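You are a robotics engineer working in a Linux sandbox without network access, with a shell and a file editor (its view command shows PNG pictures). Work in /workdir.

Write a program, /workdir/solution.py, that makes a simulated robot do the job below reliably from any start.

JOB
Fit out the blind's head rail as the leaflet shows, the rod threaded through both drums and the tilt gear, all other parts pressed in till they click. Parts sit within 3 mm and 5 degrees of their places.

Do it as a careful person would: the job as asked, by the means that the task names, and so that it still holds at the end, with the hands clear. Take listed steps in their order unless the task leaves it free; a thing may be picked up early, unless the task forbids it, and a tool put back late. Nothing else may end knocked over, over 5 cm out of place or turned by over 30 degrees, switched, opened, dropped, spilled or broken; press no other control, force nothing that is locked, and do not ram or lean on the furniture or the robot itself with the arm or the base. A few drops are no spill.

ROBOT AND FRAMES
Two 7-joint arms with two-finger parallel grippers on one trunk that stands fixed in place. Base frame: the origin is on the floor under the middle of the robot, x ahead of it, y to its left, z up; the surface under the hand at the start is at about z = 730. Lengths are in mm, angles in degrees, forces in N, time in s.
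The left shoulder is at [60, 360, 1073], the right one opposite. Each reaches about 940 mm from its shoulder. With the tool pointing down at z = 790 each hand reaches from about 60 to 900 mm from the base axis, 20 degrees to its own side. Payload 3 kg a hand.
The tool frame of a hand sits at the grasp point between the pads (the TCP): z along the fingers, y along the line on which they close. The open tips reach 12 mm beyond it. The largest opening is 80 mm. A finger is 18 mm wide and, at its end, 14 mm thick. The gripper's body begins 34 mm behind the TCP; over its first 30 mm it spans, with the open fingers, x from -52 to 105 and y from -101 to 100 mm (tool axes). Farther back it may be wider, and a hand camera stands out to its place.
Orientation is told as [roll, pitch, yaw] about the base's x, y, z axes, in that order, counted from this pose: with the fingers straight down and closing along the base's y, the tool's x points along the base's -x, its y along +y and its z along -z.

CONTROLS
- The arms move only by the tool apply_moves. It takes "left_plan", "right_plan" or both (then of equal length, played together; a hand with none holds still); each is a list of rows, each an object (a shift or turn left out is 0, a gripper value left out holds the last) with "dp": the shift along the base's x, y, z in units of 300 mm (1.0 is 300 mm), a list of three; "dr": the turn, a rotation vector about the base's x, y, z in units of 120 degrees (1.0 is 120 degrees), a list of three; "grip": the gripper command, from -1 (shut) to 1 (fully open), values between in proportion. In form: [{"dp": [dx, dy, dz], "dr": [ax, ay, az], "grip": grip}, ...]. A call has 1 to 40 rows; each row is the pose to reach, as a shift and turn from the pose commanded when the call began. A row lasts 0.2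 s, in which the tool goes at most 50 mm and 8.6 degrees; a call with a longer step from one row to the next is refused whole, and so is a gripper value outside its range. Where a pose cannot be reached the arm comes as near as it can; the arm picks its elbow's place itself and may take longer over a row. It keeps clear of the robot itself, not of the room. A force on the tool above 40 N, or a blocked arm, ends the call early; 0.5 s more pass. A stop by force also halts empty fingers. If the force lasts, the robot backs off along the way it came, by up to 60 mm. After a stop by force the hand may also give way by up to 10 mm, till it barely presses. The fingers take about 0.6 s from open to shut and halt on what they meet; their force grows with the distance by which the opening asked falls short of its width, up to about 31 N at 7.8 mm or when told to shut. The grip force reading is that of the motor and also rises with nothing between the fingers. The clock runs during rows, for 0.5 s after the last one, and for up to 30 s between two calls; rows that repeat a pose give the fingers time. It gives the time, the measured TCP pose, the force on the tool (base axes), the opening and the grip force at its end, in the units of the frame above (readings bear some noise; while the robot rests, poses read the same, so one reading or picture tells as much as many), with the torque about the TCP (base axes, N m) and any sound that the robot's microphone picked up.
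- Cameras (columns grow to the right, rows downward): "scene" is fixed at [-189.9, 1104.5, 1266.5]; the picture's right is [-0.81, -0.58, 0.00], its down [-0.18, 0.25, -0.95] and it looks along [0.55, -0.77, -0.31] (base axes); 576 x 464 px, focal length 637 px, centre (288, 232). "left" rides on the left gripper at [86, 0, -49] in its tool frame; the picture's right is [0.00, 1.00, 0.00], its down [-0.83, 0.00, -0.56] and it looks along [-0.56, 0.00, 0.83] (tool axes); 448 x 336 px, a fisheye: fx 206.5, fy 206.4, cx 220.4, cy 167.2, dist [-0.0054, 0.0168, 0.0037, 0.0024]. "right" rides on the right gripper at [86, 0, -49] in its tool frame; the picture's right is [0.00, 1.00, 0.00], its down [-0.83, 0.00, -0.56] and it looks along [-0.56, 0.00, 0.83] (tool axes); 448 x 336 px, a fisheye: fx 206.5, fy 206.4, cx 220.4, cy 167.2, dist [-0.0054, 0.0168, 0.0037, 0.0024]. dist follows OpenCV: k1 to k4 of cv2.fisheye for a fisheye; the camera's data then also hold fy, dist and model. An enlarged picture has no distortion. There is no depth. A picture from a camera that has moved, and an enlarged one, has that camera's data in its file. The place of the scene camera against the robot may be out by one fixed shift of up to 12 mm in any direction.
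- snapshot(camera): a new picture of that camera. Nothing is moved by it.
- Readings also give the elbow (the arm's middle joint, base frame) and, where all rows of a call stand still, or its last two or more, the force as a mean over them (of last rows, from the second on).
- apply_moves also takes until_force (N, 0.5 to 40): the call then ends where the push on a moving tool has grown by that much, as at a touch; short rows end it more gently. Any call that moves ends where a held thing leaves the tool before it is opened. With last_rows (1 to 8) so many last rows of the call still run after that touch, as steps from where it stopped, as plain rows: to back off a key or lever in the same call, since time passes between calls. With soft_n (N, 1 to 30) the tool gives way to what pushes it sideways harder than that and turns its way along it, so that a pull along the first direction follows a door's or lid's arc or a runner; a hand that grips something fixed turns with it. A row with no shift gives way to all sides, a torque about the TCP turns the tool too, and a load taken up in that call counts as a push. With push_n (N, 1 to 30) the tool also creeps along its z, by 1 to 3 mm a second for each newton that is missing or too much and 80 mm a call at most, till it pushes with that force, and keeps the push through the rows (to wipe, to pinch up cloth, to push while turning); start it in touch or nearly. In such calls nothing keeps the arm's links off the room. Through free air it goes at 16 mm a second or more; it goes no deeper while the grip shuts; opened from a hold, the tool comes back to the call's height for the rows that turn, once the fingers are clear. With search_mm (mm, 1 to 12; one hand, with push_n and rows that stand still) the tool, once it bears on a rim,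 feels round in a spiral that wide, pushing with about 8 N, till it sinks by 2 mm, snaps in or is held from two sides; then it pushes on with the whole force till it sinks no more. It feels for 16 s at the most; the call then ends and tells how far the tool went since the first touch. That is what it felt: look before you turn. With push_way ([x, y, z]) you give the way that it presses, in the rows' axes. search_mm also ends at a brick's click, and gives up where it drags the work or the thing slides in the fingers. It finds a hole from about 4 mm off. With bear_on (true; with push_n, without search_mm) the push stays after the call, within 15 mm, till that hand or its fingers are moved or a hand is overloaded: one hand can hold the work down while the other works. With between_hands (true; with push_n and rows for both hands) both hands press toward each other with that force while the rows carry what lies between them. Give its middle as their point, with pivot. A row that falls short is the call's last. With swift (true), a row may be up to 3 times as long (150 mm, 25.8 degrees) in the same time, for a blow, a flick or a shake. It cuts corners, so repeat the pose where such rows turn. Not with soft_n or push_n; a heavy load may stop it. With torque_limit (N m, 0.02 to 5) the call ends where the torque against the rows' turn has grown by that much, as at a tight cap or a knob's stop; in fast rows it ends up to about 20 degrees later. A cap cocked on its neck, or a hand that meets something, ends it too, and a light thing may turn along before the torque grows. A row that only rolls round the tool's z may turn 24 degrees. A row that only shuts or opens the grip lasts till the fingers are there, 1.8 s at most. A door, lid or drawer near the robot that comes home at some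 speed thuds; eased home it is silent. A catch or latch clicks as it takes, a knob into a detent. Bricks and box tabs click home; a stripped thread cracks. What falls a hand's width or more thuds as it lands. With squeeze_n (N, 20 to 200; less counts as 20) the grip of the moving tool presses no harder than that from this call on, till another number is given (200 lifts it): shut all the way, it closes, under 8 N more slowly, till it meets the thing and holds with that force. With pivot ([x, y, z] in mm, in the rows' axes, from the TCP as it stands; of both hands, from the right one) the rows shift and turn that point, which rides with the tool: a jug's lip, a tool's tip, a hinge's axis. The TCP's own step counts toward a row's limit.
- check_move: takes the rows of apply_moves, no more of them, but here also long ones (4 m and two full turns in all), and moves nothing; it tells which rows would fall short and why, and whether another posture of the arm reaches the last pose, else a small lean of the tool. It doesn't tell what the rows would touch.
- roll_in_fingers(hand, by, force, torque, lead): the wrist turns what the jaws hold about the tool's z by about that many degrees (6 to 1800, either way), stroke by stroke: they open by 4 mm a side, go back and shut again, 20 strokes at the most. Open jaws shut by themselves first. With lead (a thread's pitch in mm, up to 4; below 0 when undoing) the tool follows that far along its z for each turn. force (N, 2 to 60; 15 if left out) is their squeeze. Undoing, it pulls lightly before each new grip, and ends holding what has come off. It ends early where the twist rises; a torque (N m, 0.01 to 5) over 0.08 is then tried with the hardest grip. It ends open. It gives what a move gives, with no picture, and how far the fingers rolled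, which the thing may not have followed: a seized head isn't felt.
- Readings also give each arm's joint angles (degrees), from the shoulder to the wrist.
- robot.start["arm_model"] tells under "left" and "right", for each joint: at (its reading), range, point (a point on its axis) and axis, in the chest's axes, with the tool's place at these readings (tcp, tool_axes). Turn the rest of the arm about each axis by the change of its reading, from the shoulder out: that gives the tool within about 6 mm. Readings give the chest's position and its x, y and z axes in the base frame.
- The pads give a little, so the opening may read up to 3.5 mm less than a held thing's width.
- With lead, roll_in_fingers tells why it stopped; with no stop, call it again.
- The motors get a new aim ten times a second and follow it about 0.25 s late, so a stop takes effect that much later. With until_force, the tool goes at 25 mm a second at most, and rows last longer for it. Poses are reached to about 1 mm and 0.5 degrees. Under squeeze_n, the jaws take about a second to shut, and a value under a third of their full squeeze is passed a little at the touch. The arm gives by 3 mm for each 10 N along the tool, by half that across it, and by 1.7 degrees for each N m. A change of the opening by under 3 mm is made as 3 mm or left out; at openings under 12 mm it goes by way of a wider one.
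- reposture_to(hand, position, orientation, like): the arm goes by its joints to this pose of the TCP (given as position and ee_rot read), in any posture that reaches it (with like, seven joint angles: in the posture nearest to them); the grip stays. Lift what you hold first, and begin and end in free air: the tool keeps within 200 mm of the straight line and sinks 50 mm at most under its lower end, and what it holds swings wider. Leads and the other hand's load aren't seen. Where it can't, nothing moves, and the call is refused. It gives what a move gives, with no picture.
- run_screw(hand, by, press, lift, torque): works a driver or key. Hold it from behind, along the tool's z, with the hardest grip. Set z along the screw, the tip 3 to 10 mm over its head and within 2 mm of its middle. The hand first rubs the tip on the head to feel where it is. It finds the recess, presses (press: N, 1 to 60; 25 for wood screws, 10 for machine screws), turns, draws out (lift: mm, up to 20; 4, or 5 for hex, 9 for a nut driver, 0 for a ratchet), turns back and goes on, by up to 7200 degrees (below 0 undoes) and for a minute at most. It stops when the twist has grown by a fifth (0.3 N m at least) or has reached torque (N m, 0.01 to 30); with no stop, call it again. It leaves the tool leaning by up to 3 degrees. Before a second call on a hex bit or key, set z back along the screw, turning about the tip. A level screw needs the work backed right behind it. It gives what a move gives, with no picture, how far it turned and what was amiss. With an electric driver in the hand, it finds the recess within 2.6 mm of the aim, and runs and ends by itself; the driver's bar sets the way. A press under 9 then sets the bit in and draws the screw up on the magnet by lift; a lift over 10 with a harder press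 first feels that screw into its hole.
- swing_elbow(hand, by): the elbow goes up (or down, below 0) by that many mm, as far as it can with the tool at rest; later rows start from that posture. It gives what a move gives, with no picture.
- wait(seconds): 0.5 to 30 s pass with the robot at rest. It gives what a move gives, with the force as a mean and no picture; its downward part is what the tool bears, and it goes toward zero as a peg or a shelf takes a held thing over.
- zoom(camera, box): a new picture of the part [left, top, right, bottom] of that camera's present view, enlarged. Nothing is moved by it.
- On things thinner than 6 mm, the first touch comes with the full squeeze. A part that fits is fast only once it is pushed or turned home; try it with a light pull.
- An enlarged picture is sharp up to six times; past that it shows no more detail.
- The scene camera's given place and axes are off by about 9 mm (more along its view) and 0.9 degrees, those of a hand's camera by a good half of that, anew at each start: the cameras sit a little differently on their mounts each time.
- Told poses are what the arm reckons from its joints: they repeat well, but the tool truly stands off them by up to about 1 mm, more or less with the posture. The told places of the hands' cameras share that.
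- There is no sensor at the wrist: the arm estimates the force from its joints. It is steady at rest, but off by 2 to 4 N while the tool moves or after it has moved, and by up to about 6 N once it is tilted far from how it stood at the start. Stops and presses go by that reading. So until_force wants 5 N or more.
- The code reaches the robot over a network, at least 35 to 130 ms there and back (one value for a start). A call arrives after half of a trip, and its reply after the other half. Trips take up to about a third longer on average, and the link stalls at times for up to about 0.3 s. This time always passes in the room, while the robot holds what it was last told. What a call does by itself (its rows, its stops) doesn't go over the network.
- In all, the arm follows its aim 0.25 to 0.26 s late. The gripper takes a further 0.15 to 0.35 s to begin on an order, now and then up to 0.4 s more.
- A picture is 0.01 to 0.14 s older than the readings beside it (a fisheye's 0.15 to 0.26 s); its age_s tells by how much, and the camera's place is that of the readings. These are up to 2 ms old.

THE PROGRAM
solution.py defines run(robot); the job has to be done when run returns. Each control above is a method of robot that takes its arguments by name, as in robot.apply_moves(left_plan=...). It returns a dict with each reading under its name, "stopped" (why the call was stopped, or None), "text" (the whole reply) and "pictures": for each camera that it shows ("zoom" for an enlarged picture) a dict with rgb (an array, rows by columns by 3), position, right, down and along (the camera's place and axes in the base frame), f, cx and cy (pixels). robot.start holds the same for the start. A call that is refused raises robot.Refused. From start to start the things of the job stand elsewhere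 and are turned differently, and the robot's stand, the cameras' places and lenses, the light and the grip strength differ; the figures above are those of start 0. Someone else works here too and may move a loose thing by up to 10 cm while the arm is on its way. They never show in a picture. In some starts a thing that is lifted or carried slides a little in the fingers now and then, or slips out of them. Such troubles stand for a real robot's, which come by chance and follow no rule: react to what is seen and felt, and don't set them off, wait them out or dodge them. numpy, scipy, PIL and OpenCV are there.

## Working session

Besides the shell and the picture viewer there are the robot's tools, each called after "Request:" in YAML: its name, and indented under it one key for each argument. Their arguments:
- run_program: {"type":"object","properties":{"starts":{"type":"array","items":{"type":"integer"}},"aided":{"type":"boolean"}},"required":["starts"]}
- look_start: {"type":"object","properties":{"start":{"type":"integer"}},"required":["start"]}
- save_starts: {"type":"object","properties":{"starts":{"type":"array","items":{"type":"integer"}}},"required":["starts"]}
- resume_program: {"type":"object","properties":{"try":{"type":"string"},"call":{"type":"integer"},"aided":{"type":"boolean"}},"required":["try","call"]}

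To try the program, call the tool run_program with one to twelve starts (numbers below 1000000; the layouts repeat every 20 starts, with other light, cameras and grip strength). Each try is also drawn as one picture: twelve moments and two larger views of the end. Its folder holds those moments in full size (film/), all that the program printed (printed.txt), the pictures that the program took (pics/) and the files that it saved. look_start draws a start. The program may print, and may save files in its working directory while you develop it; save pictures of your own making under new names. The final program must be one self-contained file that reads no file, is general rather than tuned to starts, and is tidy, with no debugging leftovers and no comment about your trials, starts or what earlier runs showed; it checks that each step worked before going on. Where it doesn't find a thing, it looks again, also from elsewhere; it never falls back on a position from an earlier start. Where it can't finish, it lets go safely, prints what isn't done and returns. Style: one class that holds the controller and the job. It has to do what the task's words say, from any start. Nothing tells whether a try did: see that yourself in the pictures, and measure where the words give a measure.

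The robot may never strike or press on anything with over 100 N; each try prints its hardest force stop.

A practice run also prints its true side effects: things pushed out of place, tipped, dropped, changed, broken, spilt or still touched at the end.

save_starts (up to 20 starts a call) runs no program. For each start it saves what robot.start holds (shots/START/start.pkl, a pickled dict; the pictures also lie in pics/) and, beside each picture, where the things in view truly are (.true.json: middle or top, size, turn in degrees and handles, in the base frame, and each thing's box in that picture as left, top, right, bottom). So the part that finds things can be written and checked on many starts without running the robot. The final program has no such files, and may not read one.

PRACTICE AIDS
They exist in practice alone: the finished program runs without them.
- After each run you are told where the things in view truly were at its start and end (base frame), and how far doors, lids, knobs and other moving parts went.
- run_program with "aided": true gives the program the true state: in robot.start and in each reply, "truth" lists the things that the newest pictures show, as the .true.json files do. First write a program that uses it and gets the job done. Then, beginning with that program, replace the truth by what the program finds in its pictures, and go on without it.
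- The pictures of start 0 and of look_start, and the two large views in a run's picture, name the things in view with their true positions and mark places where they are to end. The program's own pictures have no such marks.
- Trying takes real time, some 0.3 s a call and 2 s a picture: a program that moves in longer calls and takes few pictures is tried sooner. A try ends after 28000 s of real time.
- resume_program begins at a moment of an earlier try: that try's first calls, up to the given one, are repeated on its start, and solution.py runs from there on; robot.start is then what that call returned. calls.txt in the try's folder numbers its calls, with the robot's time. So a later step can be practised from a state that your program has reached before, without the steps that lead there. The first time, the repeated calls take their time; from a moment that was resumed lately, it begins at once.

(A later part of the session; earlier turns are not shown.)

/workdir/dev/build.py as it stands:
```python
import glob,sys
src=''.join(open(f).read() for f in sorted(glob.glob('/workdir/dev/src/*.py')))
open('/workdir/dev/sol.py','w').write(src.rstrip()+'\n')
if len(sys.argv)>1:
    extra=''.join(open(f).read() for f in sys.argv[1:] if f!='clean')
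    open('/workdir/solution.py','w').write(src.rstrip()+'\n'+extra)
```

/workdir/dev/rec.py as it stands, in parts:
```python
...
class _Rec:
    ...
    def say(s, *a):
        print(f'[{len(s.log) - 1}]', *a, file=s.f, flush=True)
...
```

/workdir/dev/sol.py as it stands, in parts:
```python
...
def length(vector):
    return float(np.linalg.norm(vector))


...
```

Request:
run_program:
  starts: [0,1,2,5]

```text
start 0: the program crashed; ended at 2 s after 1 calls; force stops 0; side effects: none; picture: runs/010_start0/film.png
truly, at the start (base frame, mm): tape drum middle [448.0, -68.0, 766.0], turned -90.0 degrees; tape drum middle [448.0, -153.0, 766.0], turned -90.0 degrees; tilt rod middle [541.0, 67.0, 769.0], turned -90.0 degrees; cord lock middle [409.0, -4.0, 756.0], turned -178.0 degrees; end plug middle [530.0, 407.0, 773.0], turned -90.0 degrees; drum cradle middle [512.0, 461.0, 769.0], turned 104.0 degrees; end plug middle [530.0, -273.0, 773.0], turned -90.0 degrees; drum cradle middle [448.0, 172.0, 769.0], turned -90.0 degrees; tilt gear middle [605.0, 361.0, 755.0], turned -136.0 degrees; centre brace middle [448.0, 87.0, 773.0], turned -90.0 degrees; teal work board middle [420.0, 67.0, 751.0], turned -90.0 degrees; head rail middle [340.0, 197.0, 768.0], turned -90.0 degrees; leaflet middle [788.0, 76.0, 863.0], turned -86.0 degrees
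truly, at the end (base frame, mm): tape drum middle [448.0, -68.0, 766.0], turned -90.0 degrees; tape drum middle [448.0, -153.0, 766.0], turned -90.0 degrees; tilt rod middle [541.0, 67.0, 769.0], turned -90.0 degrees; cord lock middle [409.0, -4.0, 756.0], turned -178.0 degrees; end plug middle [530.0, 407.0, 773.0], turned -90.0 degrees; drum cradle middle [512.0, 461.0, 769.0], turned 104.0 degrees; end plug middle [530.0, -273.0, 773.0], turned -90.0 degrees; drum cradle middle [448.0, 172.0, 769.0], turned -90.0 degrees; tilt gear middle [605.0, 361.0, 755.0], turned -136.0 degrees; centre brace middle [448.0, 87.0, 773.0], turned -90.0 degrees; head rail middle [340.0, 197.0, 768.0], turned -90.0 degrees; teal work board middle [420.0, 67.0, 751.0], turned -90.0 degrees; leaflet middle [788.0, 76.0, 863.0], turned -86.0 degrees
ning=80):
           ~~~~~~~~~~~^^^^^^^^^^^^^^^^^^
  File "solution.py", line 943, in follow
    if not self.play(plans, **options):
           ~~~~~~~~~^^^^^^^^^^^^^^^^^^
  File "solution.py", line 928, in play
    self.readings = self.robot.apply_moves(**plans, **options)
                    ~~~~~~~~~~~~~~~~~~~~~~^^^^^^^^^^^^^^^^^^^^
  File "solution.py", line 1545, in call
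    s.say(f"  t{o['t']} {h[0].upper()} n{len(kw[h + '_plan'])} p{o[h + '_position']} r{o[h + '_ee_rot']} F{o[h + '_wrist_force']} o{o[h + '_opening']}", op or '', (o['stopped'] or '')[:150], ex or '')
    ~~~~~^^^^^^^^^^^^^^^^^^^^^^^^^^^^^^^^^^^^^^^^^^^^^^^^^^^^^^^^^^^^^^^^^^^^^^^^^^^^^^^^^^^^^^^^^^^^^^^^^^^^^^^^^^^^^^^^^^^^^^^^^^^^^^^^^^^^^^^^^^^^^^^^^^^^^^^^^^^^^^^^^^^^^^^^^^^^^^^^^^^^^^^^^^^^^^^
  File "solution.py", line 1532, in say
    print(f'[{len(s.log) - 1}]', *a, file=s.f, flush=True)
    ~~~~~^^^^^^^^^^^^^^^^^^^^^^^^^^^^^^^^^^^^^^^^^^^^^^^^^
TypeError: run.<locals>.say() got an unexpected keyword argument 'file'

During handling of the above exception, another exception occurred:

Traceback (most recent call last):
  File "solution.py", line 1612, in run
    except Exception: rec.say(traceback.format_exc()); raise
                      ~~~~~~~^^^^^^^^^^^^^^^^^^^^^^^^
  File "solution.py", line 1532, in say
    print(f'[{len(s.log) - 1}]', *a, file=s.f, flush=True)
    ~~~~~^^^^^^^^^^^^^^^^^^^^^^^^^^^^^^^^^^^^^^^^^^^^^^^^^
TypeError: run.<locals>.say() got an unexpected keyword argument 'file'

During handling of the above exception, another exception occurred:

Traceback (most recent call last):
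  File "solution.py", line 1614, in run
    _pk.dump({**_state(job), 'states': states}, open('state.pkl', 'wb')); rec.dump()
                                                                          ~~~~~~~~^^
  File "solution.py", line 1550, in dump
    _pk.dump(s.log, open('calls.pkl', 'wb')); s.say('real', round(_tm.time() - s.t0), 'sim', s.t)
                                              ~~~~~^^^^^^^^^^^^^^^^^^^^^^^^^^^^^^^^^^^^^^^^^^^^^^
  File "solution.py", line 1532, in say
    print(f'[{len(s.log) - 1}]', *a, file=s.f, flush=True)
    ~~~~~^^^^^^^^^^^^^^^^^^^^^^^^^^^^^^^^^^^^^^^^^^^^^^^^^
TypeError: run.<locals>.say() got an unexpected keyword argument 'file'

start 1: the program crashed; ended at 2 s after 1 calls; force stops 0; side effects: none; picture: runs/010_start1/film.png
truly, at the start (base frame, mm): tape drum middle [498.0, -118.0, 766.0], turned -90.0 degrees; tape drum middle [498.0, -203.0, 766.0], turned -90.0 degrees; tilt rod middle [591.0, 17.0, 769.0], turned -90.0 degrees; cord lock middle [416.0, -216.0, 756.0], turned -59.0 degrees; end plug middle [580.0, 357.0, 773.0], turned -90.0 degrees; drum cradle middle [541.0, 441.0, 760.0], turned 10.0 degrees; end plug middle [580.0, -323.0, 773.0], turned -90.0 degrees; drum cradle middle [478.0, 112.0, 769.0], turned -99.0 degrees; tilt gear middle [569.0, 303.0, 773.0], turned 47.0 degrees; centre brace middle [498.0, 37.0, 773.0], turned -90.0 degrees; teal work board middle [470.0, 17.0, 751.0], turned -90.0 degrees; head rail middle [390.0, 147.0, 768.0], turned -90.0 degrees; leaflet middle [850.0, 87.0, 863.0], turned -92.0 degrees
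truly, at the end (base frame, mm): tape drum middle [498.0, -118.0, 766.0], turned -90.0 degrees; tape drum middle [498.0, -203.0, 766.0], turned -90.0 degrees; tilt rod middle [591.0, 17.0, 769.0], turned -90.0 degrees; cord lock middle [416.0, -216.0, 756.0], turned -59.0 degrees; end plug middle [580.0, 357.0, 773.0], turned -90.0 degrees; drum cradle middle [541.0, 441.0, 760.0], turned 10.0 degrees; end plug middle [580.0, -323.0, 773.0], turned -90.0 degrees; drum cradle middle [478.0, 112.0, 769.0], turned -99.0 degrees; tilt gear middle [569.0, 303.0, 773.0], turned 47.0 degrees; centre brace middle [498.0, 37.0, 773.0], turned -90.0 degrees; head rail middle [390.0, 147.0, 768.0], turned -90.0 degrees; teal work board middle [470.0, 17.0, 751.0], turned -90.0 degrees; leaflet middle [850.0, 87.0, 863.0], turned -92.0 degrees
ning=80):
           ~~~~~~~~~~~^^^^^^^^^^^^^^^^^^
  File "solution.py", line 943, in follow
    if not self.play(plans, **options):
           ~~~~~~~~~^^^^^^^^^^^^^^^^^^
  File "solution.py", line 928, in play
    self.readings = self.robot.apply_moves(**plans, **options)
                    ~~~~~~~~~~~~~~~~~~~~~~^^^^^^^^^^^^^^^^^^^^
  File "solution.py", line 1545, in call
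    s.say(f"  t{o['t']} {h[0].upper()} n{len(kw[h + '_plan'])} p{o[h + '_position']} r{o[h + '_ee_rot']} F{o[h + '_wrist_force']} o{o[h + '_opening']}", op or '', (o['stopped'] or '')[:150], ex or '')
    ~~~~~^^^^^^^^^^^^^^^^^^^^^^^^^^^^^^^^^^^^^^^^^^^^^^^^^^^^^^^^^^^^^^^^^^^^^^^^^^^^^^^^^^^^^^^^^^^^^^^^^^^^^^^^^^^^^^^^^^^^^^^^^^^^^^^^^^^^^^^^^^^^^^^^^^^^^^^^^^^^^^^^^^^^^^^^^^^^^^^^^^^^^^^^^^^^^^^
  File "solution.py", line 1532, in say
    print(f'[{len(s.log) - 1}]', *a, file=s.f, flush=True)
    ~~~~~^^^^^^^^^^^^^^^^^^^^^^^^^^^^^^^^^^^^^^^^^^^^^^^^^
TypeError: run.<locals>.say() got an unexpected keyword argument 'file'

During handling of the above exception, another exception occurred:

Traceback (most recent call last):
  File "solution.py", line 1612, in run
    except Exception: rec.say(traceback.format_exc()); raise
                      ~~~~~~~^^^^^^^^^^^^^^^^^^^^^^^^
  File "solution.py", line 1532, in say
    print(f'[{len(s.log) - 1}]', *a, file=s.f, flush=True)
    ~~~~~^^^^^^^^^^^^^^^^^^^^^^^^^^^^^^^^^^^^^^^^^^^^^^^^^
TypeError: run.<locals>.say() got an unexpected keyword argument 'file'

During handling of the above exception, another exception occurred:

Traceback (most recent call last):
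  File "solution.py", line 1614, in run
    _pk.dump({**_state(job), 'states': states}, open('state.pkl', 'wb')); rec.dump()
                                                                          ~~~~~~~~^^
  File "solution.py", line 1550, in dump
    _pk.dump(s.log, open('calls.pkl', 'wb')); s.say('real', round(_tm.time() - s.t0), 'sim', s.t)
                                              ~~~~~^^^^^^^^^^^^^^^^^^^^^^^^^^^^^^^^^^^^^^^^^^^^^^
  File "solution.py", line 1532, in say
    print(f'[{len(s.log) - 1}]', *a, file=s.f, flush=True)
    ~~~~~^^^^^^^^^^^^^^^^^^^^^^^^^^^^^^^^^^^^^^^^^^^^^^^^^
TypeError: run.<locals>.say() got an unexpected keyword argument 'file'

start 2: the program crashed; ended at 2 s after 1 calls; force stops 0; side effects: none; picture: runs/010_start2/film.png
truly, at the start (base frame, mm): tape drum middle [448.0, -218.0, 766.0], turned -90.0 degrees; tape drum middle [448.0, -303.0, 766.0], turned -90.0 degrees; tilt rod middle [541.0, -83.0, 769.0], turned -90.0 degrees; cord lock middle [372.0, -337.0, 756.0], turned 174.0 degrees; end plug middle [530.0, 257.0, 773.0], turned -90.0 degrees; drum cradle middle [474.0, 102.0, 769.0], turned -103.0 degrees; end plug middle [530.0, -423.0, 773.0], turned -90.0 degrees; drum cradle middle [433.0, 186.0, 769.0], turned -167.0 degrees; tilt gear middle [609.0, 249.0, 755.0], turned 90.0 degrees; centre brace middle [448.0, -63.0, 773.0], turned -90.0 degrees; leaflet middle [741.0, -148.0, 863.0], turned -95.0 degrees; teal work board middle [420.0, -83.0, 751.0], turned -90.0 degrees
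truly, at the end (base frame, mm): tape drum middle [448.0, -218.0, 766.0], turned -90.0 degrees; tape drum middle [448.0, -303.0, 766.0], turned -90.0 degrees; tilt rod middle [541.0, -83.0, 769.0], turned -90.0 degrees; cord lock middle [372.0, -337.0, 756.0], turned 174.0 degrees; end plug middle [530.0, 257.0, 773.0], turned -90.0 degrees; drum cradle middle [474.0, 102.0, 769.0], turned -103.0 degrees; end plug middle [530.0, -423.0, 773.0], turned -90.0 degrees; drum cradle middle [433.0, 186.0, 769.0], turned -167.0 degrees; tilt gear middle [609.0, 249.0, 755.0], turned 90.0 degrees; centre brace middle [448.0, -63.0, 773.0], turned -90.0 degrees; teal work board middle [420.0, -83.0, 751.0], turned -90.0 degrees; leaflet middle [741.0, -148.0, 863.0], turned -95.0 degrees; head rail middle [340.0, 47.0, 768.0], turned -90.0 degrees
ning=80):
           ~~~~~~~~~~~^^^^^^^^^^^^^^^^^^
  File "solution.py", line 943, in follow
    if not self.play(plans, **options):
           ~~~~~~~~~^^^^^^^^^^^^^^^^^^
  File "solution.py", line 928, in play
    self.readings = self.robot.apply_moves(**plans, **options)
                    ~~~~~~~~~~~~~~~~~~~~~~^^^^^^^^^^^^^^^^^^^^
  File "solution.py", line 1545, in call
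    s.say(f"  t{o['t']} {h[0].upper()} n{len(kw[h + '_plan'])} p{o[h + '_position']} r{o[h + '_ee_rot']} F{o[h + '_wrist_force']} o{o[h + '_opening']}", op or '', (o['stopped'] or '')[:150], ex or '')
    ~~~~~^^^^^^^^^^^^^^^^^^^^^^^^^^^^^^^^^^^^^^^^^^^^^^^^^^^^^^^^^^^^^^^^^^^^^^^^^^^^^^^^^^^^^^^^^^^^^^^^^^^^^^^^^^^^^^^^^^^^^^^^^^^^^^^^^^^^^^^^^^^^^^^^^^^^^^^^^^^^^^^^^^^^^^^^^^^^^^^^^^^^^^^^^^^^^^^
  File "solution.py", line 1532, in say
    print(f'[{len(s.log) - 1}]', *a, file=s.f, flush=True)
    ~~~~~^^^^^^^^^^^^^^^^^^^^^^^^^^^^^^^^^^^^^^^^^^^^^^^^^
TypeError: run.<locals>.say() got an unexpected keyword argument 'file'

During handling of the above exception, another exception occurred:

Traceback (most recent call last):
  File "solution.py", line 1612, in run
    except Exception: rec.say(traceback.format_exc()); raise
                      ~~~~~~~^^^^^^^^^^^^^^^^^^^^^^^^
  File "solution.py", line 1532, in say
    print(f'[{len(s.log) - 1}]', *a, file=s.f, flush=True)
    ~~~~~^^^^^^^^^^^^^^^^^^^^^^^^^^^^^^^^^^^^^^^^^^^^^^^^^
TypeError: run.<locals>.say() got an unexpected keyword argument 'file'

During handling of the above exception, another exception occurred:

Traceback (most recent call last):
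  File "solution.py", line 1614, in run
    _pk.dump({**_state(job), 'states': states}, open('state.pkl', 'wb')); rec.dump()
                                                                          ~~~~~~~~^^
  File "solution.py", line 1550, in dump
    _pk.dump(s.log, open('calls.pkl', 'wb')); s.say('real', round(_tm.time() - s.t0), 'sim', s.t)
                                              ~~~~~^^^^^^^^^^^^^^^^^^^^^^^^^^^^^^^^^^^^^^^^^^^^^^
  File "solution.py", line 1532, in say
    print(f'[{len(s.log) - 1}]', *a, file=s.f, flush=True)
    ~~~~~^^^^^^^^^^^^^^^^^^^^^^^^^^^^^^^^^^^^^^^^^^^^^^^^^
TypeError: run.<locals>.say() got an unexpected keyword argument 'file'

start 5: the program crashed; ended at 2 s after 1 calls; force stops 0; side effects: none; picture: runs/010_start5/film.png
truly, at the start (base frame, mm): tape drum middle [448.0, -118.0, 766.0], turned -90.0 degrees; tape drum middle [448.0, -203.0, 766.0], turned -90.0 degrees; tilt rod middle [541.0, 17.0, 769.0], turned -90.0 degrees; cord lock middle [365.0, -236.0, 756.0], turned 8.0 degrees; end plug middle [530.0, 357.0, 773.0], turned -90.0 degrees; drum cradle middle [414.0, 96.0, 769.0], turned 30.0 degrees; end plug middle [530.0, -323.0, 773.0], turned -90.0 degrees; drum cradle middle [455.0, -26.0, 769.0], turned -144.0 degrees; tilt gear middle [611.0, 375.0, 755.0], turned -97.0 degrees; centre brace middle [448.0, 37.0, 773.0], turned -90.0 degrees; leaflet middle [708.0, 20.0, 863.0], turned -93.0 degrees; head rail middle [340.0, 147.0, 768.0], turned -90.0 degrees; teal work board middle [420.0, 17.0, 751.0], turned -90.0 degrees
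truly, at the end (base frame, mm): tape drum middle [448.0, -118.0, 766.0], turned -90.0 degrees; tape drum middle [448.0, -203.0, 766.0], turned -90.0 degrees; tilt rod middle [541.0, 17.0, 769.0], turned -90.0 degrees; cord lock middle [365.0, -236.0, 756.0], turned 8.0 degrees; end plug middle [530.0, 357.0, 773.0], turned -90.0 degrees; drum cradle middle [414.0, 96.0, 769.0], turned 30.0 degrees; end plug middle [530.0, -323.0, 773.0], turned -90.0 degrees; drum cradle middle [455.0, -26.0, 769.0], turned -144.0 degrees; tilt gear middle [611.0, 375.0, 755.0], turned -97.0 degrees; centre brace middle [448.0, 37.0, 773.0], turned -90.0 degrees; head rail middle [340.0, 147.0, 768.0], turned -90.0 degrees; leaflet middle [708.0, 20.0, 863.0], turned -93.0 degrees; teal work board middle [420.0, 17.0, 751.0], turned -90.0 degrees
ning=80):
           ~~~~~~~~~~~^^^^^^^^^^^^^^^^^^
  File "solution.py", line 943, in follow
    if not self.play(plans, **options):
           ~~~~~~~~~^^^^^^^^^^^^^^^^^^
  File "solution.py", line 928, in play
    self.readings = self.robot.apply_moves(**plans, **options)
                    ~~~~~~~~~~~~~~~~~~~~~~^^^^^^^^^^^^^^^^^^^^
  File "solution.py", line 1545, in call
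    s.say(f"  t{o['t']} {h[0].upper()} n{len(kw[h + '_plan'])} p{o[h + '_position']} r{o[h + '_ee_rot']} F{o[h + '_wrist_force']} o{o[h + '_opening']}", op or '', (o['stopped'] or '')[:150], ex or '')
    ~~~~~^^^^^^^^^^^^^^^^^^^^^^^^^^^^^^^^^^^^^^^^^^^^^^^^^^^^^^^^^^^^^^^^^^^^^^^^^^^^^^^^^^^^^^^^^^^^^^^^^^^^^^^^^^^^^^^^^^^^^^^^^^^^^^^^^^^^^^^^^^^^^^^^^^^^^^^^^^^^^^^^^^^^^^^^^^^^^^^^^^^^^^^^^^^^^^^
  File "solution.py", line 1532, in say
    print(f'[{len(s.log) - 1}]', *a, file=s.f, flush=True)
    ~~~~~^^^^^^^^^^^^^^^^^^^^^^^^^^^^^^^^^^^^^^^^^^^^^^^^^
TypeError: run.<locals>.say() got an unexpected keyword argument 'file'

During handling of the above exception, another exception occurred:

Traceback (most recent call last):
  File "solution.py", line 1612, in run
    except Exception: rec.say(traceback.format_exc()); raise
                      ~~~~~~~^^^^^^^^^^^^^^^^^^^^^^^^
  File "solution.py", line 1532, in say
    print(f'[{len(s.log) - 1}]', *a, file=s.f, flush=True)
    ~~~~~^^^^^^^^^^^^^^^^^^^^^^^^^^^^^^^^^^^^^^^^^^^^^^^^^
TypeError: run.<locals>.say() got an unexpected keyword argument 'file'

During handling of the above exception, another exception occurred:

Traceback (most recent call last):
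  File "solution.py", line 1614, in run
    _pk.dump({**_state(job), 'states': states}, open('state.pkl', 'wb')); rec.dump()
                                                                          ~~~~~~~~^^
  File "solution.py", line 1550, in dump
    _pk.dump(s.log, open('calls.pkl', 'wb')); s.say('real', round(_tm.time() - s.t0), 'sim', s.t)
                                              ~~~~~^^^^^^^^^^^^^^^^^^^^^^^^^^^^^^^^^^^^^^^^^^^^^^
  File "solution.py", line 1532, in say
    print(f'[{len(s.log) - 1}]', *a, file=s.f, flush=True)
    ~~~~~^^^^^^^^^^^^^^^^^^^^^^^^^^^^^^^^^^^^^^^^^^^^^^^^^
TypeError: run.<locals>.say() got an unexpected keyword argument 'file'
```

```bash
cd /workdir; python3 - <<'EOF'
p='dev/rec.py'; s=open(p).read()
s=s.replace("print(f'[{len(s.log) - 1}]', *a, file=s.f, flush=True)","s.f.write(f'[{len(s.log) - 1}] ' + ' '.join(map(str, a)) + '\\n'); s.f.flush()")
open(p,'w').write(s)
p='dev/run_job.py'; s=open(p).read()
s=s.replace("except Exception: rec.say(traceback.format_exc()); raise","except Exception as e: rec.say(traceback.format_exc()); builtins.print('CRASH', repr(e)[:200])")
open(p,'w').write(s)
EOF
python3 dev/build.py dev/rec.py dev/run_job.py
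```

```text
(no output)
```

Request:
run_program:
  starts: [1,2]

```text
start 1: the program ran to its end; ended at 2424 s after 509 calls; force stops 0; side effects: none; picture: runs/011_start1/film.png
truly, at the start (base frame, mm): tape drum middle [498.0, -118.0, 766.0], turned -90.0 degrees; tape drum middle [498.0, -203.0, 766.0], turned -90.0 degrees; tilt rod middle [591.0, 17.0, 769.0], turned -90.0 degrees; cord lock middle [416.0, -216.0, 756.0], turned -59.0 degrees; end plug middle [580.0, 357.0, 773.0], turned -90.0 degrees; drum cradle middle [541.0, 441.0, 760.0], turned 10.0 degrees; end plug middle [580.0, -323.0, 773.0], turned -90.0 degrees; drum cradle middle [478.0, 112.0, 769.0], turned -99.0 degrees; tilt gear middle [569.0, 303.0, 773.0], turned 47.0 degrees; centre brace middle [498.0, 37.0, 773.0], turned -90.0 degrees; teal work board middle [470.0, 17.0, 751.0], turned -90.0 degrees; head rail middle [390.0, 147.0, 768.0], turned -90.0 degrees; leaflet middle [850.0, 87.0, 863.0], turned -92.0 degrees
truly, at the end (base frame, mm): tape drum middle [390.0, 243.0, 774.0], turned -90.0 degrees; tape drum middle [391.0, 53.0, 773.0], turned -90.0 degrees; tilt rod middle [391.0, 28.0, 773.0], turned -90.0 degrees; cord lock middle [391.0, -27.0, 759.0], turned 90.0 degrees; end plug middle [390.0, 366.0, 776.0], turned -90.0 degrees; drum cradle middle [391.0, 53.0, 773.0], turned 90.0 degrees; end plug middle [580.0, -323.0, 773.0], turned -90.0 degrees; drum cradle middle [390.0, 243.0, 773.0], turned -90.0 degrees; tilt gear middle [390.0, 328.0, 776.0], turned 90.0 degrees; centre brace middle [498.0, 37.0, 773.0], turned -90.0 degrees
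cord lock: the fingers did not get hold of the lock
drum cradle: the cradle is no longer where it was found
drum cradle: the cradle is no longer where it was found
drum cradle: the cradle is no longer where it was found
drum cradle: the cradle is no longer where it was found
drum cradle: the cradle is no longer where it was found
tilt rod: the rod has slipped out of the fingers
tilt rod: no rod is in sight
tilt rod: no rod is in sight
tilt rod: no rod is in sight
tilt rod: no rod is in sight
tilt rod: no rod is in sight
Stopped: no rod is in sight. Not fitted: tilt rod, centre brace, end plug

start 2: the program ran to its end; ended at 692 s after 324 calls; force stops 1, the hardest at 40 N; side effects: none; picture: runs/011_start2/film.png
truly, at the start (base frame, mm): tape drum middle [448.0, -218.0, 766.0], turned -90.0 degrees; tape drum middle [448.0, -303.0, 766.0], turned -90.0 degrees; tilt rod middle [541.0, -83.0, 769.0], turned -90.0 degrees; cord lock middle [372.0, -337.0, 756.0], turned 174.0 degrees; end plug middle [530.0, 257.0, 773.0], turned -90.0 degrees; drum cradle middle [474.0, 102.0, 769.0], turned -103.0 degrees; end plug middle [530.0, -423.0, 773.0], turned -90.0 degrees; drum cradle middle [433.0, 186.0, 769.0], turned -167.0 degrees; tilt gear middle [609.0, 249.0, 755.0], turned 90.0 degrees; centre brace middle [448.0, -63.0, 773.0], turned -90.0 degrees; leaflet middle [741.0, -148.0, 863.0], turned -95.0 degrees; teal work board middle [420.0, -83.0, 751.0], turned -90.0 degrees
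truly, at the end (base frame, mm): tape drum middle [340.0, 142.0, 774.0], turned 90.0 degrees; tape drum middle [340.0, -49.0, 774.0], turned -90.0 degrees; tilt rod middle [541.0, -82.0, 769.0], turned -90.0 degrees; cord lock middle [340.0, -128.0, 759.0], turned 90.0 degrees; end plug middle [339.0, 265.0, 776.0], turned -90.0 degrees; drum cradle middle [340.0, -48.0, 773.0], turned -90.0 degrees; end plug middle [530.0, -423.0, 773.0], turned -90.0 degrees; drum cradle middle [340.0, 142.0, 773.0], turned -90.0 degrees; tilt gear middle [340.0, 227.0, 776.0], turned 90.0 degrees; centre brace middle [448.0, -63.0, 773.0], turned -90.0 degrees
tilt rod: the left hand was stopped: out of reach
tilt rod: the left hand was stopped: out of reach
tilt rod: the left hand was stopped: out of reach
tilt rod: the left hand was stopped: out of reach
tilt rod: the left hand was stopped: out of reach
tilt rod: the left hand was stopped: out of reach
Stopped: the left hand was stopped: out of reach. Not fitted: tilt rod, centre brace, end plug
```

```bash
cd /workdir; cat > dev/lg.sh <<'EOF'
#!/bin/bash
# usage: lg.sh run from to [pattern]
awk -v a=$2 -v b=$3 '{n=substr($1,2,length($1)-2)+0; if (n>=a && n<=b) print}' /workdir/runs/$1/log.txt | grep -v 'check every row' | grep -E "${4:-.}" | sed -e "s/{'until_force': \([0-9]*\).0}/uf\1/" -e 's/, /,/g' -e 's/  */ /g' | cut -c1-${W:-200}
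EOF
chmod +x dev/lg.sh; dev/lg.sh 011_start2 0 999 'STEP|PRINT|misfit|in hand|heard|FOUND|push_home|real|force'; dev/lg.sh 011_start2 215 262
```

```text
[23] STEP lock -175
[45] FOUND rod [539.77,-82.6,772.92] [-0.06,-0.0,0.25] 0
[45] FOUND brace [447.35,-63.68,773.0] [-0.0,0.0,0.25] 0.93
[45] FOUND lock [372.27,-336.89,756.0] [-0.0,0.0,84.47] 0.76
[45] FOUND drum [447.88,-218.0,765.0] [-0.0,-0.0,0.1] 0.80
[45] FOUND drum [448.01,-303.01,765.0] [0.0,-0.0,-0.01] 0.74
[45] FOUND gear [606.98,248.48,755.0] [-0.0,0.0,0.51] 0.89
[45] FOUND cradle [472.95,101.69,769.25] [0.0,0.0,167.17] 0.85
[45] FOUND cradle [431.69,185.61,769.25] [0.0,-0.0,103.35] 0.85
[45] FOUND plug [530.45,-422.15,773.0] [0.0,-0.0,-179.77] 0.93
[45] FOUND plug [528.14,255.93,773.0] [-0.0,0.0,-179.59] 0.91
[50] t138.5 R n5 p[372.2,-336.2,769.8] r[0.3,-0.1,84.4] F[0.0,-0.7,1.0] o43.9 uf12 
[54] in hand lock moved by <[0.0,-0.3,-0.7] [0.0,0.1,-0.0]>
[58] t150.6 R n3 p[340.1,-127.7,778.4] r[-0.1,-0.3,0.1] F[-1.4,0.1,-0.2] o28.9 uf12 
[59] t154.3 R n20 p[339.9,-127.7,773.1] r[0.0,-0.2,0.0] F[-0.7,-0.8,-0.6] o28.9 uf27 stopped in row 15 (right hand): the force on the tool changed by as much as was asked; the commanded pose now lies 
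[62] misfit -> 0.13 0.3s
[62] STEP gear 180
[67] t168.9 L n5 p[608.9,249.6,771.5] r[0.1,-0.3,0.8] F[-0.6,-1.4,1.6] o47.9 uf12 
[71] in hand gear moved by <[0.0,0.4,-0.9] [-0.0,0.5,-0.2]>
[75] t181.9 L n3 p[340.3,226.7,797.2] r[-0.1,-0.6,0.1] F[0.1,-1.7,0.1] o33.7 uf12 
[76] t185.3 L n20 p[339.7,226.8,792.4] r[0.0,-0.5,0.1] F[-0.5,-1.9,-1.9] o33.7 uf27 stopped in row 14 (left hand): the force on the tool changed by as much as was asked; the commanded pose now lies on
[79] misfit -> 0.04 0.5s
[79] STEP plug 219
[83] t197.1 L n5 p[529.6,256.0,799.5] r[0.0,0.3,-89.5] F[-0.2,-2.8,1.1] o63.9 uf12 
[87] in hand plug moved by <[0.9,-0.9,-0.3] [1.9,-0.0,-0.0]>
[91] t208.7 L n3 p[340.2,263.9,807.4] r[-0.1,2.2,-90.0] F[-3.5,-0.4,9.8] o49.3 uf12 
[92] t212.0 L n20 p[340.0,263.8,800.9] r[0.0,2.0,-89.9] F[1.1,-0.8,-1.3] o49.3 uf27 stopped in row 14 (left hand): the force on the tool passed its limit at 40 N (the readings are from after the stop)
[95] misfit -> 0.17 0.4s
[95] STEP cradle 95
[99] t221.1 L n5 p[433.6,178.6,771.4] r[-0.1,0.1,-76.5] F[0.3,-1.1,1.8] o60.2 uf12 
[103] in hand cradle moved by <[1.7,-0.4,1.1] [-0.1,0.4,-0.3]>
[107] t233.1 L n3 p[346.6,141.5,777.6] r[-0.1,0.3,0.1] F[0.2,-1.5,0.8] o45.6 uf12 
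[108] t235.8 L n20 p[346.8,141.5,774.3] r[-0.1,0.2,0.1] F[-3.0,-0.4,3.3] o45.6 uf27 stopped in row 11 (left hand): the force on the tool changed by as much as was asked; the commanded pose now lies on
[111] misfit -> 0.31 0.7s
[111] STEP cradle -95
[118] t251.9 R n5 p[467.4,104.3,772.2] r[-0.1,0.3,167.1] F[-0.8,1.1,1.1] o59.8 uf12 
[122] in hand cradle moved by <[-0.2,0.0,0.2] [0.1,-0.9,-0.1]>
[126] t262.9 R n3 p[333.4,-48.1,778.4] r[0.2,0.8,179.9] F[-0.2,1.2,1.3] o45.6 uf12 
[127] t266.5 R n20 p[332.9,-48.1,774.9] r[-0.1,0.8,-180.0] F[-0.5,-1.5,2.2] o45.6 uf27 stopped in row 15 (right hand): the force on the tool changed by as much as was asked; the commanded pose now lie
[130] misfit -> 0.32 0.6s
[130] STEP drum 95
[134] t281.5 R n5 p[448.6,-217.4,768.0] r[0.1,0.2,0.2] F[-0.1,0.9,0.5] o63.6 uf12 
[138] in hand drum moved by <[-1.5,-0.5,1.9] [0.0,0.0,-0.2]>
[142] t296.2 R n2 p[338.8,141.7,779.4] r[-0.1,0.1,-179.8] F[2.6,-0.8,1.3] o49.6 uf12 
[143] t300.3 R n20 p[338.8,142.8,776.3] r[-0.3,0.3,-179.8] F[-0.2,0.3,1.9] o49.6 uf27 stopped in row 18 (right hand): the force on the tool changed by as much as was asked; the commanded pose now lies
[146] misfit -> 0.32 0.5s
[146] STEP drum -95
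[157] t312.9 R n5 p[446.9,-301.2,768.1] r[-0.1,-0.4,180.0] F[-0.3,-0.3,1.3] o63.9 uf12 
[161] in hand drum moved by <[2.1,0.7,1.9] [0.0,0.2,-0.1]>
[165] t324.3 R n2 p[338.2,-49.0,778.4] r[0.0,0.2,-179.8] F[0.6,0.2,0.4] o49.6 uf12 
[166] t327.9 R n20 p[338.2,-48.4,776.1] r[-0.2,0.3,-180.0] F[0.0,0.9,2.7] o49.6 uf27 stopped in row 15 (right hand): the force on the tool changed by as much as was asked; the commanded pose now lies 
[169] misfit -> 0.11 0.5s
[169] STEP rod 0
[176] t355.6 R n5 p[540.7,-109.8,777.6] r[0.0,0.5,90.2] F[-0.4,-0.1,1.3] o30.3 uf12 
[180] PRINT tilt rod: the left hand was stopped: out of reach
[185] t377.5 R n3 p[541.1,-109.5,781.4] r[0.2,0.3,90.0] F[-1.1,1.2,-0.8] o5.8 uf12 
[186] t378.9 R n4 p[541.1,-109.5,777.7] r[0.2,0.3,90.0] F[-1.1,0.9,3.1] o5.8 uf12 
[195] FOUND rod [540.13,-82.25,772.73] [-0.14,-0.0,0.3] 0
[195] FOUND brace [447.37,-63.61,773.0] [-0.0,-0.0,-179.79] 0.94
[195] FOUND plug [530.55,-422.11,773.0] [0.0,-0.0,-179.67] 0.90
[203] t415.9 R n5 p[540.0,-110.2,778.3] r[0.1,0.3,90.0] F[-0.8,0.9,1.9] o30.3 uf12 
[207] PRINT tilt rod: the left hand was stopped: out of reach
[212] t436.8 R n3 p[540.0,-110.2,782.1] r[-0.3,0.1,90.3] F[0.0,0.3,-0.4] o5.8 uf12 
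[213] t438.2 R n4 p[540.8,-109.5,778.1] r[0.4,0.1,89.9] F[-0.7,1.7,4.0] o5.8 uf12 
[222] FOUND rod [540.21,-84.81,771.35] [0.01,0.0,0.24] 0
[222] FOUND brace [447.34,-63.77,773.0] [-0.0,-0.0,-179.84] 0.94
[222] FOUND plug [530.51,-422.4,773.0] [-0.0,-0.0,0.26] 0.94
[230] t477.0 R n5 p[541.1,-108.5,777.6] r[0.2,0.0,90.0] F[0.6,0.1,1.1] o29.6 uf12 
[234] PRINT tilt rod: the left hand was stopped: out of reach
[239] t497.1 R n3 p[540.8,-108.6,781.9] r[-0.3,-0.2,89.5] F[0.1,1.0,1.1] o5.8 uf12 
[240] t498.5 R n4 p[541.0,-108.8,777.8] r[0.2,0.2,90.0] F[-0.8,1.2,4.9] o5.8 uf12 
[249] FOUND rod [539.36,-81.46,774.93] [-0.22,-0.0,0.24] 0
[249] FOUND brace [447.36,-63.82,773.0] [-0.0,0.0,0.14] 0.95
[249] FOUND plug [530.4,-422.31,773.0] [-0.0,-0.0,0.24] 0.91
[257] t537.1 R n5 p[540.7,-109.9,778.1] r[0.0,0.1,89.9] F[-0.4,1.4,0.9] o29.6 uf12 
[261] PRINT tilt rod: the left hand was stopped: out of reach
[266] t556.9 R n3 p[540.9,-110.3,781.5] r[0.2,-0.1,90.0] F[0.3,0.9,-0.5] o5.8 uf12 
[267] t558.3 R n4 p[540.6,-110.4,778.0] r[0.0,0.5,90.0] F[-2.0,0.3,6.3] o5.8 uf12 
[276] FOUND rod [539.04,-81.99,775.45] [-0.1,-0.0,0.22] 0
[276] FOUND brace [447.4,-63.73,773.0] [-0.0,0.0,0.2] 0.94
[276] FOUND plug [530.46,-422.26,773.0] [-0.0,-0.0,0.3] 0.92
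[284] t601.5 R n5 p[541.3,-109.7,778.3] r[-0.4,0.3,89.6] F[-0.5,1.4,1.0] o29.9 uf12 
[288] PRINT tilt rod: the left hand was stopped: out of reach
[293] t620.9 R n3 p[540.3,-109.7,781.5] r[-0.1,0.2,89.7] F[-0.6,1.0,0.5] o5.8 uf12 
[294] t622.2 R n4 p[540.7,-109.7,778.2] r[0.1,0.3,90.0] F[-0.2,0.3,3.1] o5.8 uf12 
[303] FOUND rod [539.53,-82.57,772.85] [-0.2,-0.0,0.25] 0
[303] FOUND brace [447.29,-63.63,773.0] [-0.0,0.0,0.21] 0.94
[303] FOUND plug [530.25,-422.25,773.0] [-0.0,-0.0,0.24] 0.93
[311] t665.0 R n5 p[540.7,-110.8,777.6] r[-0.3,0.2,89.9] F[-0.1,0.4,0.5] o29.9 uf12 
[315] PRINT tilt rod: the left hand was stopped: out of reach
[320] t684.5 R n3 p[541.1,-110.5,782.4] r[0.0,0.2,90.3] F[-0.4,1.1,0.4] o5.8 uf12 
[321] t685.9 R n4 p[540.6,-110.8,777.7] r[0.0,0.2,90.0] F[-0.4,0.0,3.8] o5.8 uf12 
[323] PRINT Stopped: the left hand was stopped: out of reach. Not fitted: tilt rod,centre brace,end plug
[324] real 953 sim 692.3
[215] t441.8 R n6 p[541.1,-110.0,831.7] r[0.2,0.0,89.8] F[0.5,0.8,-0.1] o17.0 
[215] recover -> None 0.1s
[216] t445.4 L n15 p[491.6,184.8,1057.1] r[-0.2,20.3,0.4] F[-1.4,-1.3,-0.8] o79.6 
[216] t445.4 R n15 p[493.0,-214.4,1057.4] r[0.0,20.0,0.4] F[0.6,1.1,1.4] o79.9 
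[218] rod_from -> <[540.6,-85.1,763.0] [0.0,0.0,1.0]> 2.6s
[220] best_fit -> (<[447.2,-63.8,749.2] [-0.4,-0.2,-179.9]>,0.94) 1.0s
[220] identify brace [445.97,-61.57,758.0] -> (<[447.2,-63.8,749.2] [-0.4,-0.2,-179.9]>,0.94) 1.5s
[222] best_fit -> (<[530.5,-422.8,749.7] [-0.9,-0.1,0.3]>,0.94) 0.9s
[222] identify plug [535.97,-436.57,758.0] -> (<[530.5,-422.8,749.7] [-0.9,-0.1,0.3]>,0.94) 1.4s
[222] FOUND rod [540.21,-84.81,771.35] [0.01,0.0,0.24] 0
[222] FOUND brace [447.34,-63.77,773.0] [-0.0,-0.0,-179.84] 0.94
[222] FOUND plug [530.51,-422.4,773.0] [-0.0,-0.0,0.26] 0.94
[223] t457.6 L n10 p[348.9,520.9,1050.4] r[0.0,0.1,-0.1] F[0.1,-2.1,-0.7] o79.6 
[224] t459.4 R n6 p[512.7,-85.8,878.3] r[-0.2,-3.5,0.2] F[-0.1,0.8,0.9] o79.9 
[227] t462.9 R n13 p[540.0,-111.1,833.7] r[0.1,-0.5,90.1] F[-0.1,1.6,0.1] o29.6 
[228] rod_end -> -2.00 0.0s
[228] rod_end -> 8.00 0.0s
[229] t473.7 R n2 p[540.9,-109.1,833.0] r[0.0,0.4,90.0] F[0.9,1.2,0.9] o29.6 
[230] t477.0 R n5 p[541.1,-108.5,777.6] r[0.2,0.0,90.0] F[0.6,0.1,1.1] o29.6 uf12 
[231] t478.6 R n2 p[541.0,-108.5,777.5] r[0.2,0.0,90.0] F[0.2,0.1,1.0] o5.8 
[232] t479.8 R n3 p[540.3,-108.1,830.0] r[0.2,0.0,90.0] F[0.1,0.3,-0.8] o5.8 
[232] pick_rod -> None 19.1s
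[233] t482.8 R n12 p[339.7,-324.1,826.9] r[-0.2,-0.2,90.1] F[0.6,1.2,0.2] o5.8 
[234] t486.2 L n16 p[312.9,-44.3,899.1] r[0.1,-5.1,0.3] F[0.3,-1.6,0.0] o79.6 
[234] PRINT tilt rod: the left hand was stopped: out of reach
[235] t487.2 R n2 p[339.9,-324.2,826.9] r[-0.2,-0.2,90.1] F[-0.5,0.4,0.0] o5.8 
[236] t490.8 L n15 p[349.4,519.5,1050.4] r[0.1,-0.1,0.0] F[-0.5,-2.7,-0.9] o79.6 
[237] t493.4 R n10 p[540.5,-108.6,829.9] r[0.1,0.1,90.0] F[-0.4,0.9,-0.1] o5.8 
[238] t494.4 R n2 p[540.5,-108.9,829.9] r[0.1,0.2,90.0] F[-0.3,0.7,0.0] o5.8 
[239] t497.1 R n3 p[540.8,-108.6,781.9] r[-0.3,-0.2,89.5] F[0.1,1.0,1.1] o5.8 uf12 
[240] t498.5 R n4 p[541.0,-108.8,777.8] r[0.2,0.2,90.0] F[-0.8,1.2,4.9] o5.8 uf12 
[241] t500.1 R n2 p[541.0,-108.9,777.8] r[0.2,0.2,90.0] F[0.6,0.9,1.0] o17.0 
[242] t501.9 R n6 p[540.5,-108.7,830.8] r[0.2,0.2,90.0] F[0.3,0.5,-0.2] o17.0 
[242] recover -> None 0.1s
[243] t505.5 L n15 p[491.3,185.0,1057.4] r[-0.3,20.0,0.3] F[-1.2,-1.0,-1.7] o79.6 
[243] t505.5 R n15 p[494.2,-214.9,1057.3] r[0.0,19.9,0.4] F[0.9,1.7,0.3] o79.9 
[245] rod_from -> <[542.1,-85.1,763.0] [0.0,0.0,0.0]> 2.8s
[247] best_fit -> (<[447.2,-63.8,749.1] [-0.1,0.2,0.2]>,0.95) 1.3s
[247] identify brace [445.97,-61.57,758.0] -> (<[447.2,-63.8,749.1] [-0.1,0.2,0.2]>,0.95) 1.7s
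[249] best_fit -> (<[530.4,-422.9,749.7] [-1.0,-0.2,0.3]>,0.91) 0.6s
[249] identify plug [535.97,-436.57,758.0] -> (<[530.4,-422.9,749.7] [-1.0,-0.2,0.3]>,0.91) 0.9s
[249] FOUND rod [539.36,-81.46,774.93] [-0.22,-0.0,0.24] 0
[249] FOUND brace [447.36,-63.82,773.0] [-0.0,0.0,0.14] 0.95
[249] FOUND plug [530.4,-422.31,773.0] [-0.0,-0.0,0.24] 0.91
[250] t517.1 L n10 p[349.2,519.9,1050.0] r[0.0,0.0,-0.2] F[-0.2,-1.9,-0.7] o79.6 
[251] t518.9 R n6 p[511.4,-82.5,881.8] r[-0.3,-3.4,0.1] F[0.6,0.2,0.8] o79.9 
[254] t522.4 R n13 p[539.3,-107.4,837.7] r[0.3,-0.3,90.5] F[0.5,0.7,0.2] o29.6 
[255] rod_end -> -7.50 0.0s
[255] rod_end -> 3.50 0.0s
[256] t533.7 R n2 p[541.4,-111.3,832.2] r[0.0,0.1,89.9] F[-1.2,1.0,-0.1] o29.6 
[257] t537.1 R n5 p[540.7,-109.9,778.1] r[0.0,0.1,89.9] F[-0.4,1.4,0.9] o29.6 uf12 
[258] t538.5 R n2 p[540.7,-109.9,778.1] r[-0.2,0.6,89.9] F[0.0,1.5,1.1] o5.8 
[259] t539.7 R n3 p[540.7,-110.2,831.6] r[-0.1,0.6,89.9] F[-0.2,1.3,-1.6] o5.8 
[259] pick_rod -> None 19.1s
[260] t542.7 R n12 p[339.2,-322.7,826.9] r[0.0,0.1,90.2] F[0.8,1.5,0.2] o5.8 
[261] t546.2 L n16 p[313.3,-36.1,901.0] r[0.3,-4.8,0.4] F[-0.5,-1.2,1.0] o79.6 
[261] PRINT tilt rod: the left hand was stopped: out of reach
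[262] t547.1 R n2 p[339.3,-322.6,826.8] r[0.2,-0.3,90.2] F[0.0,1.1,0.1] o5.8 
```

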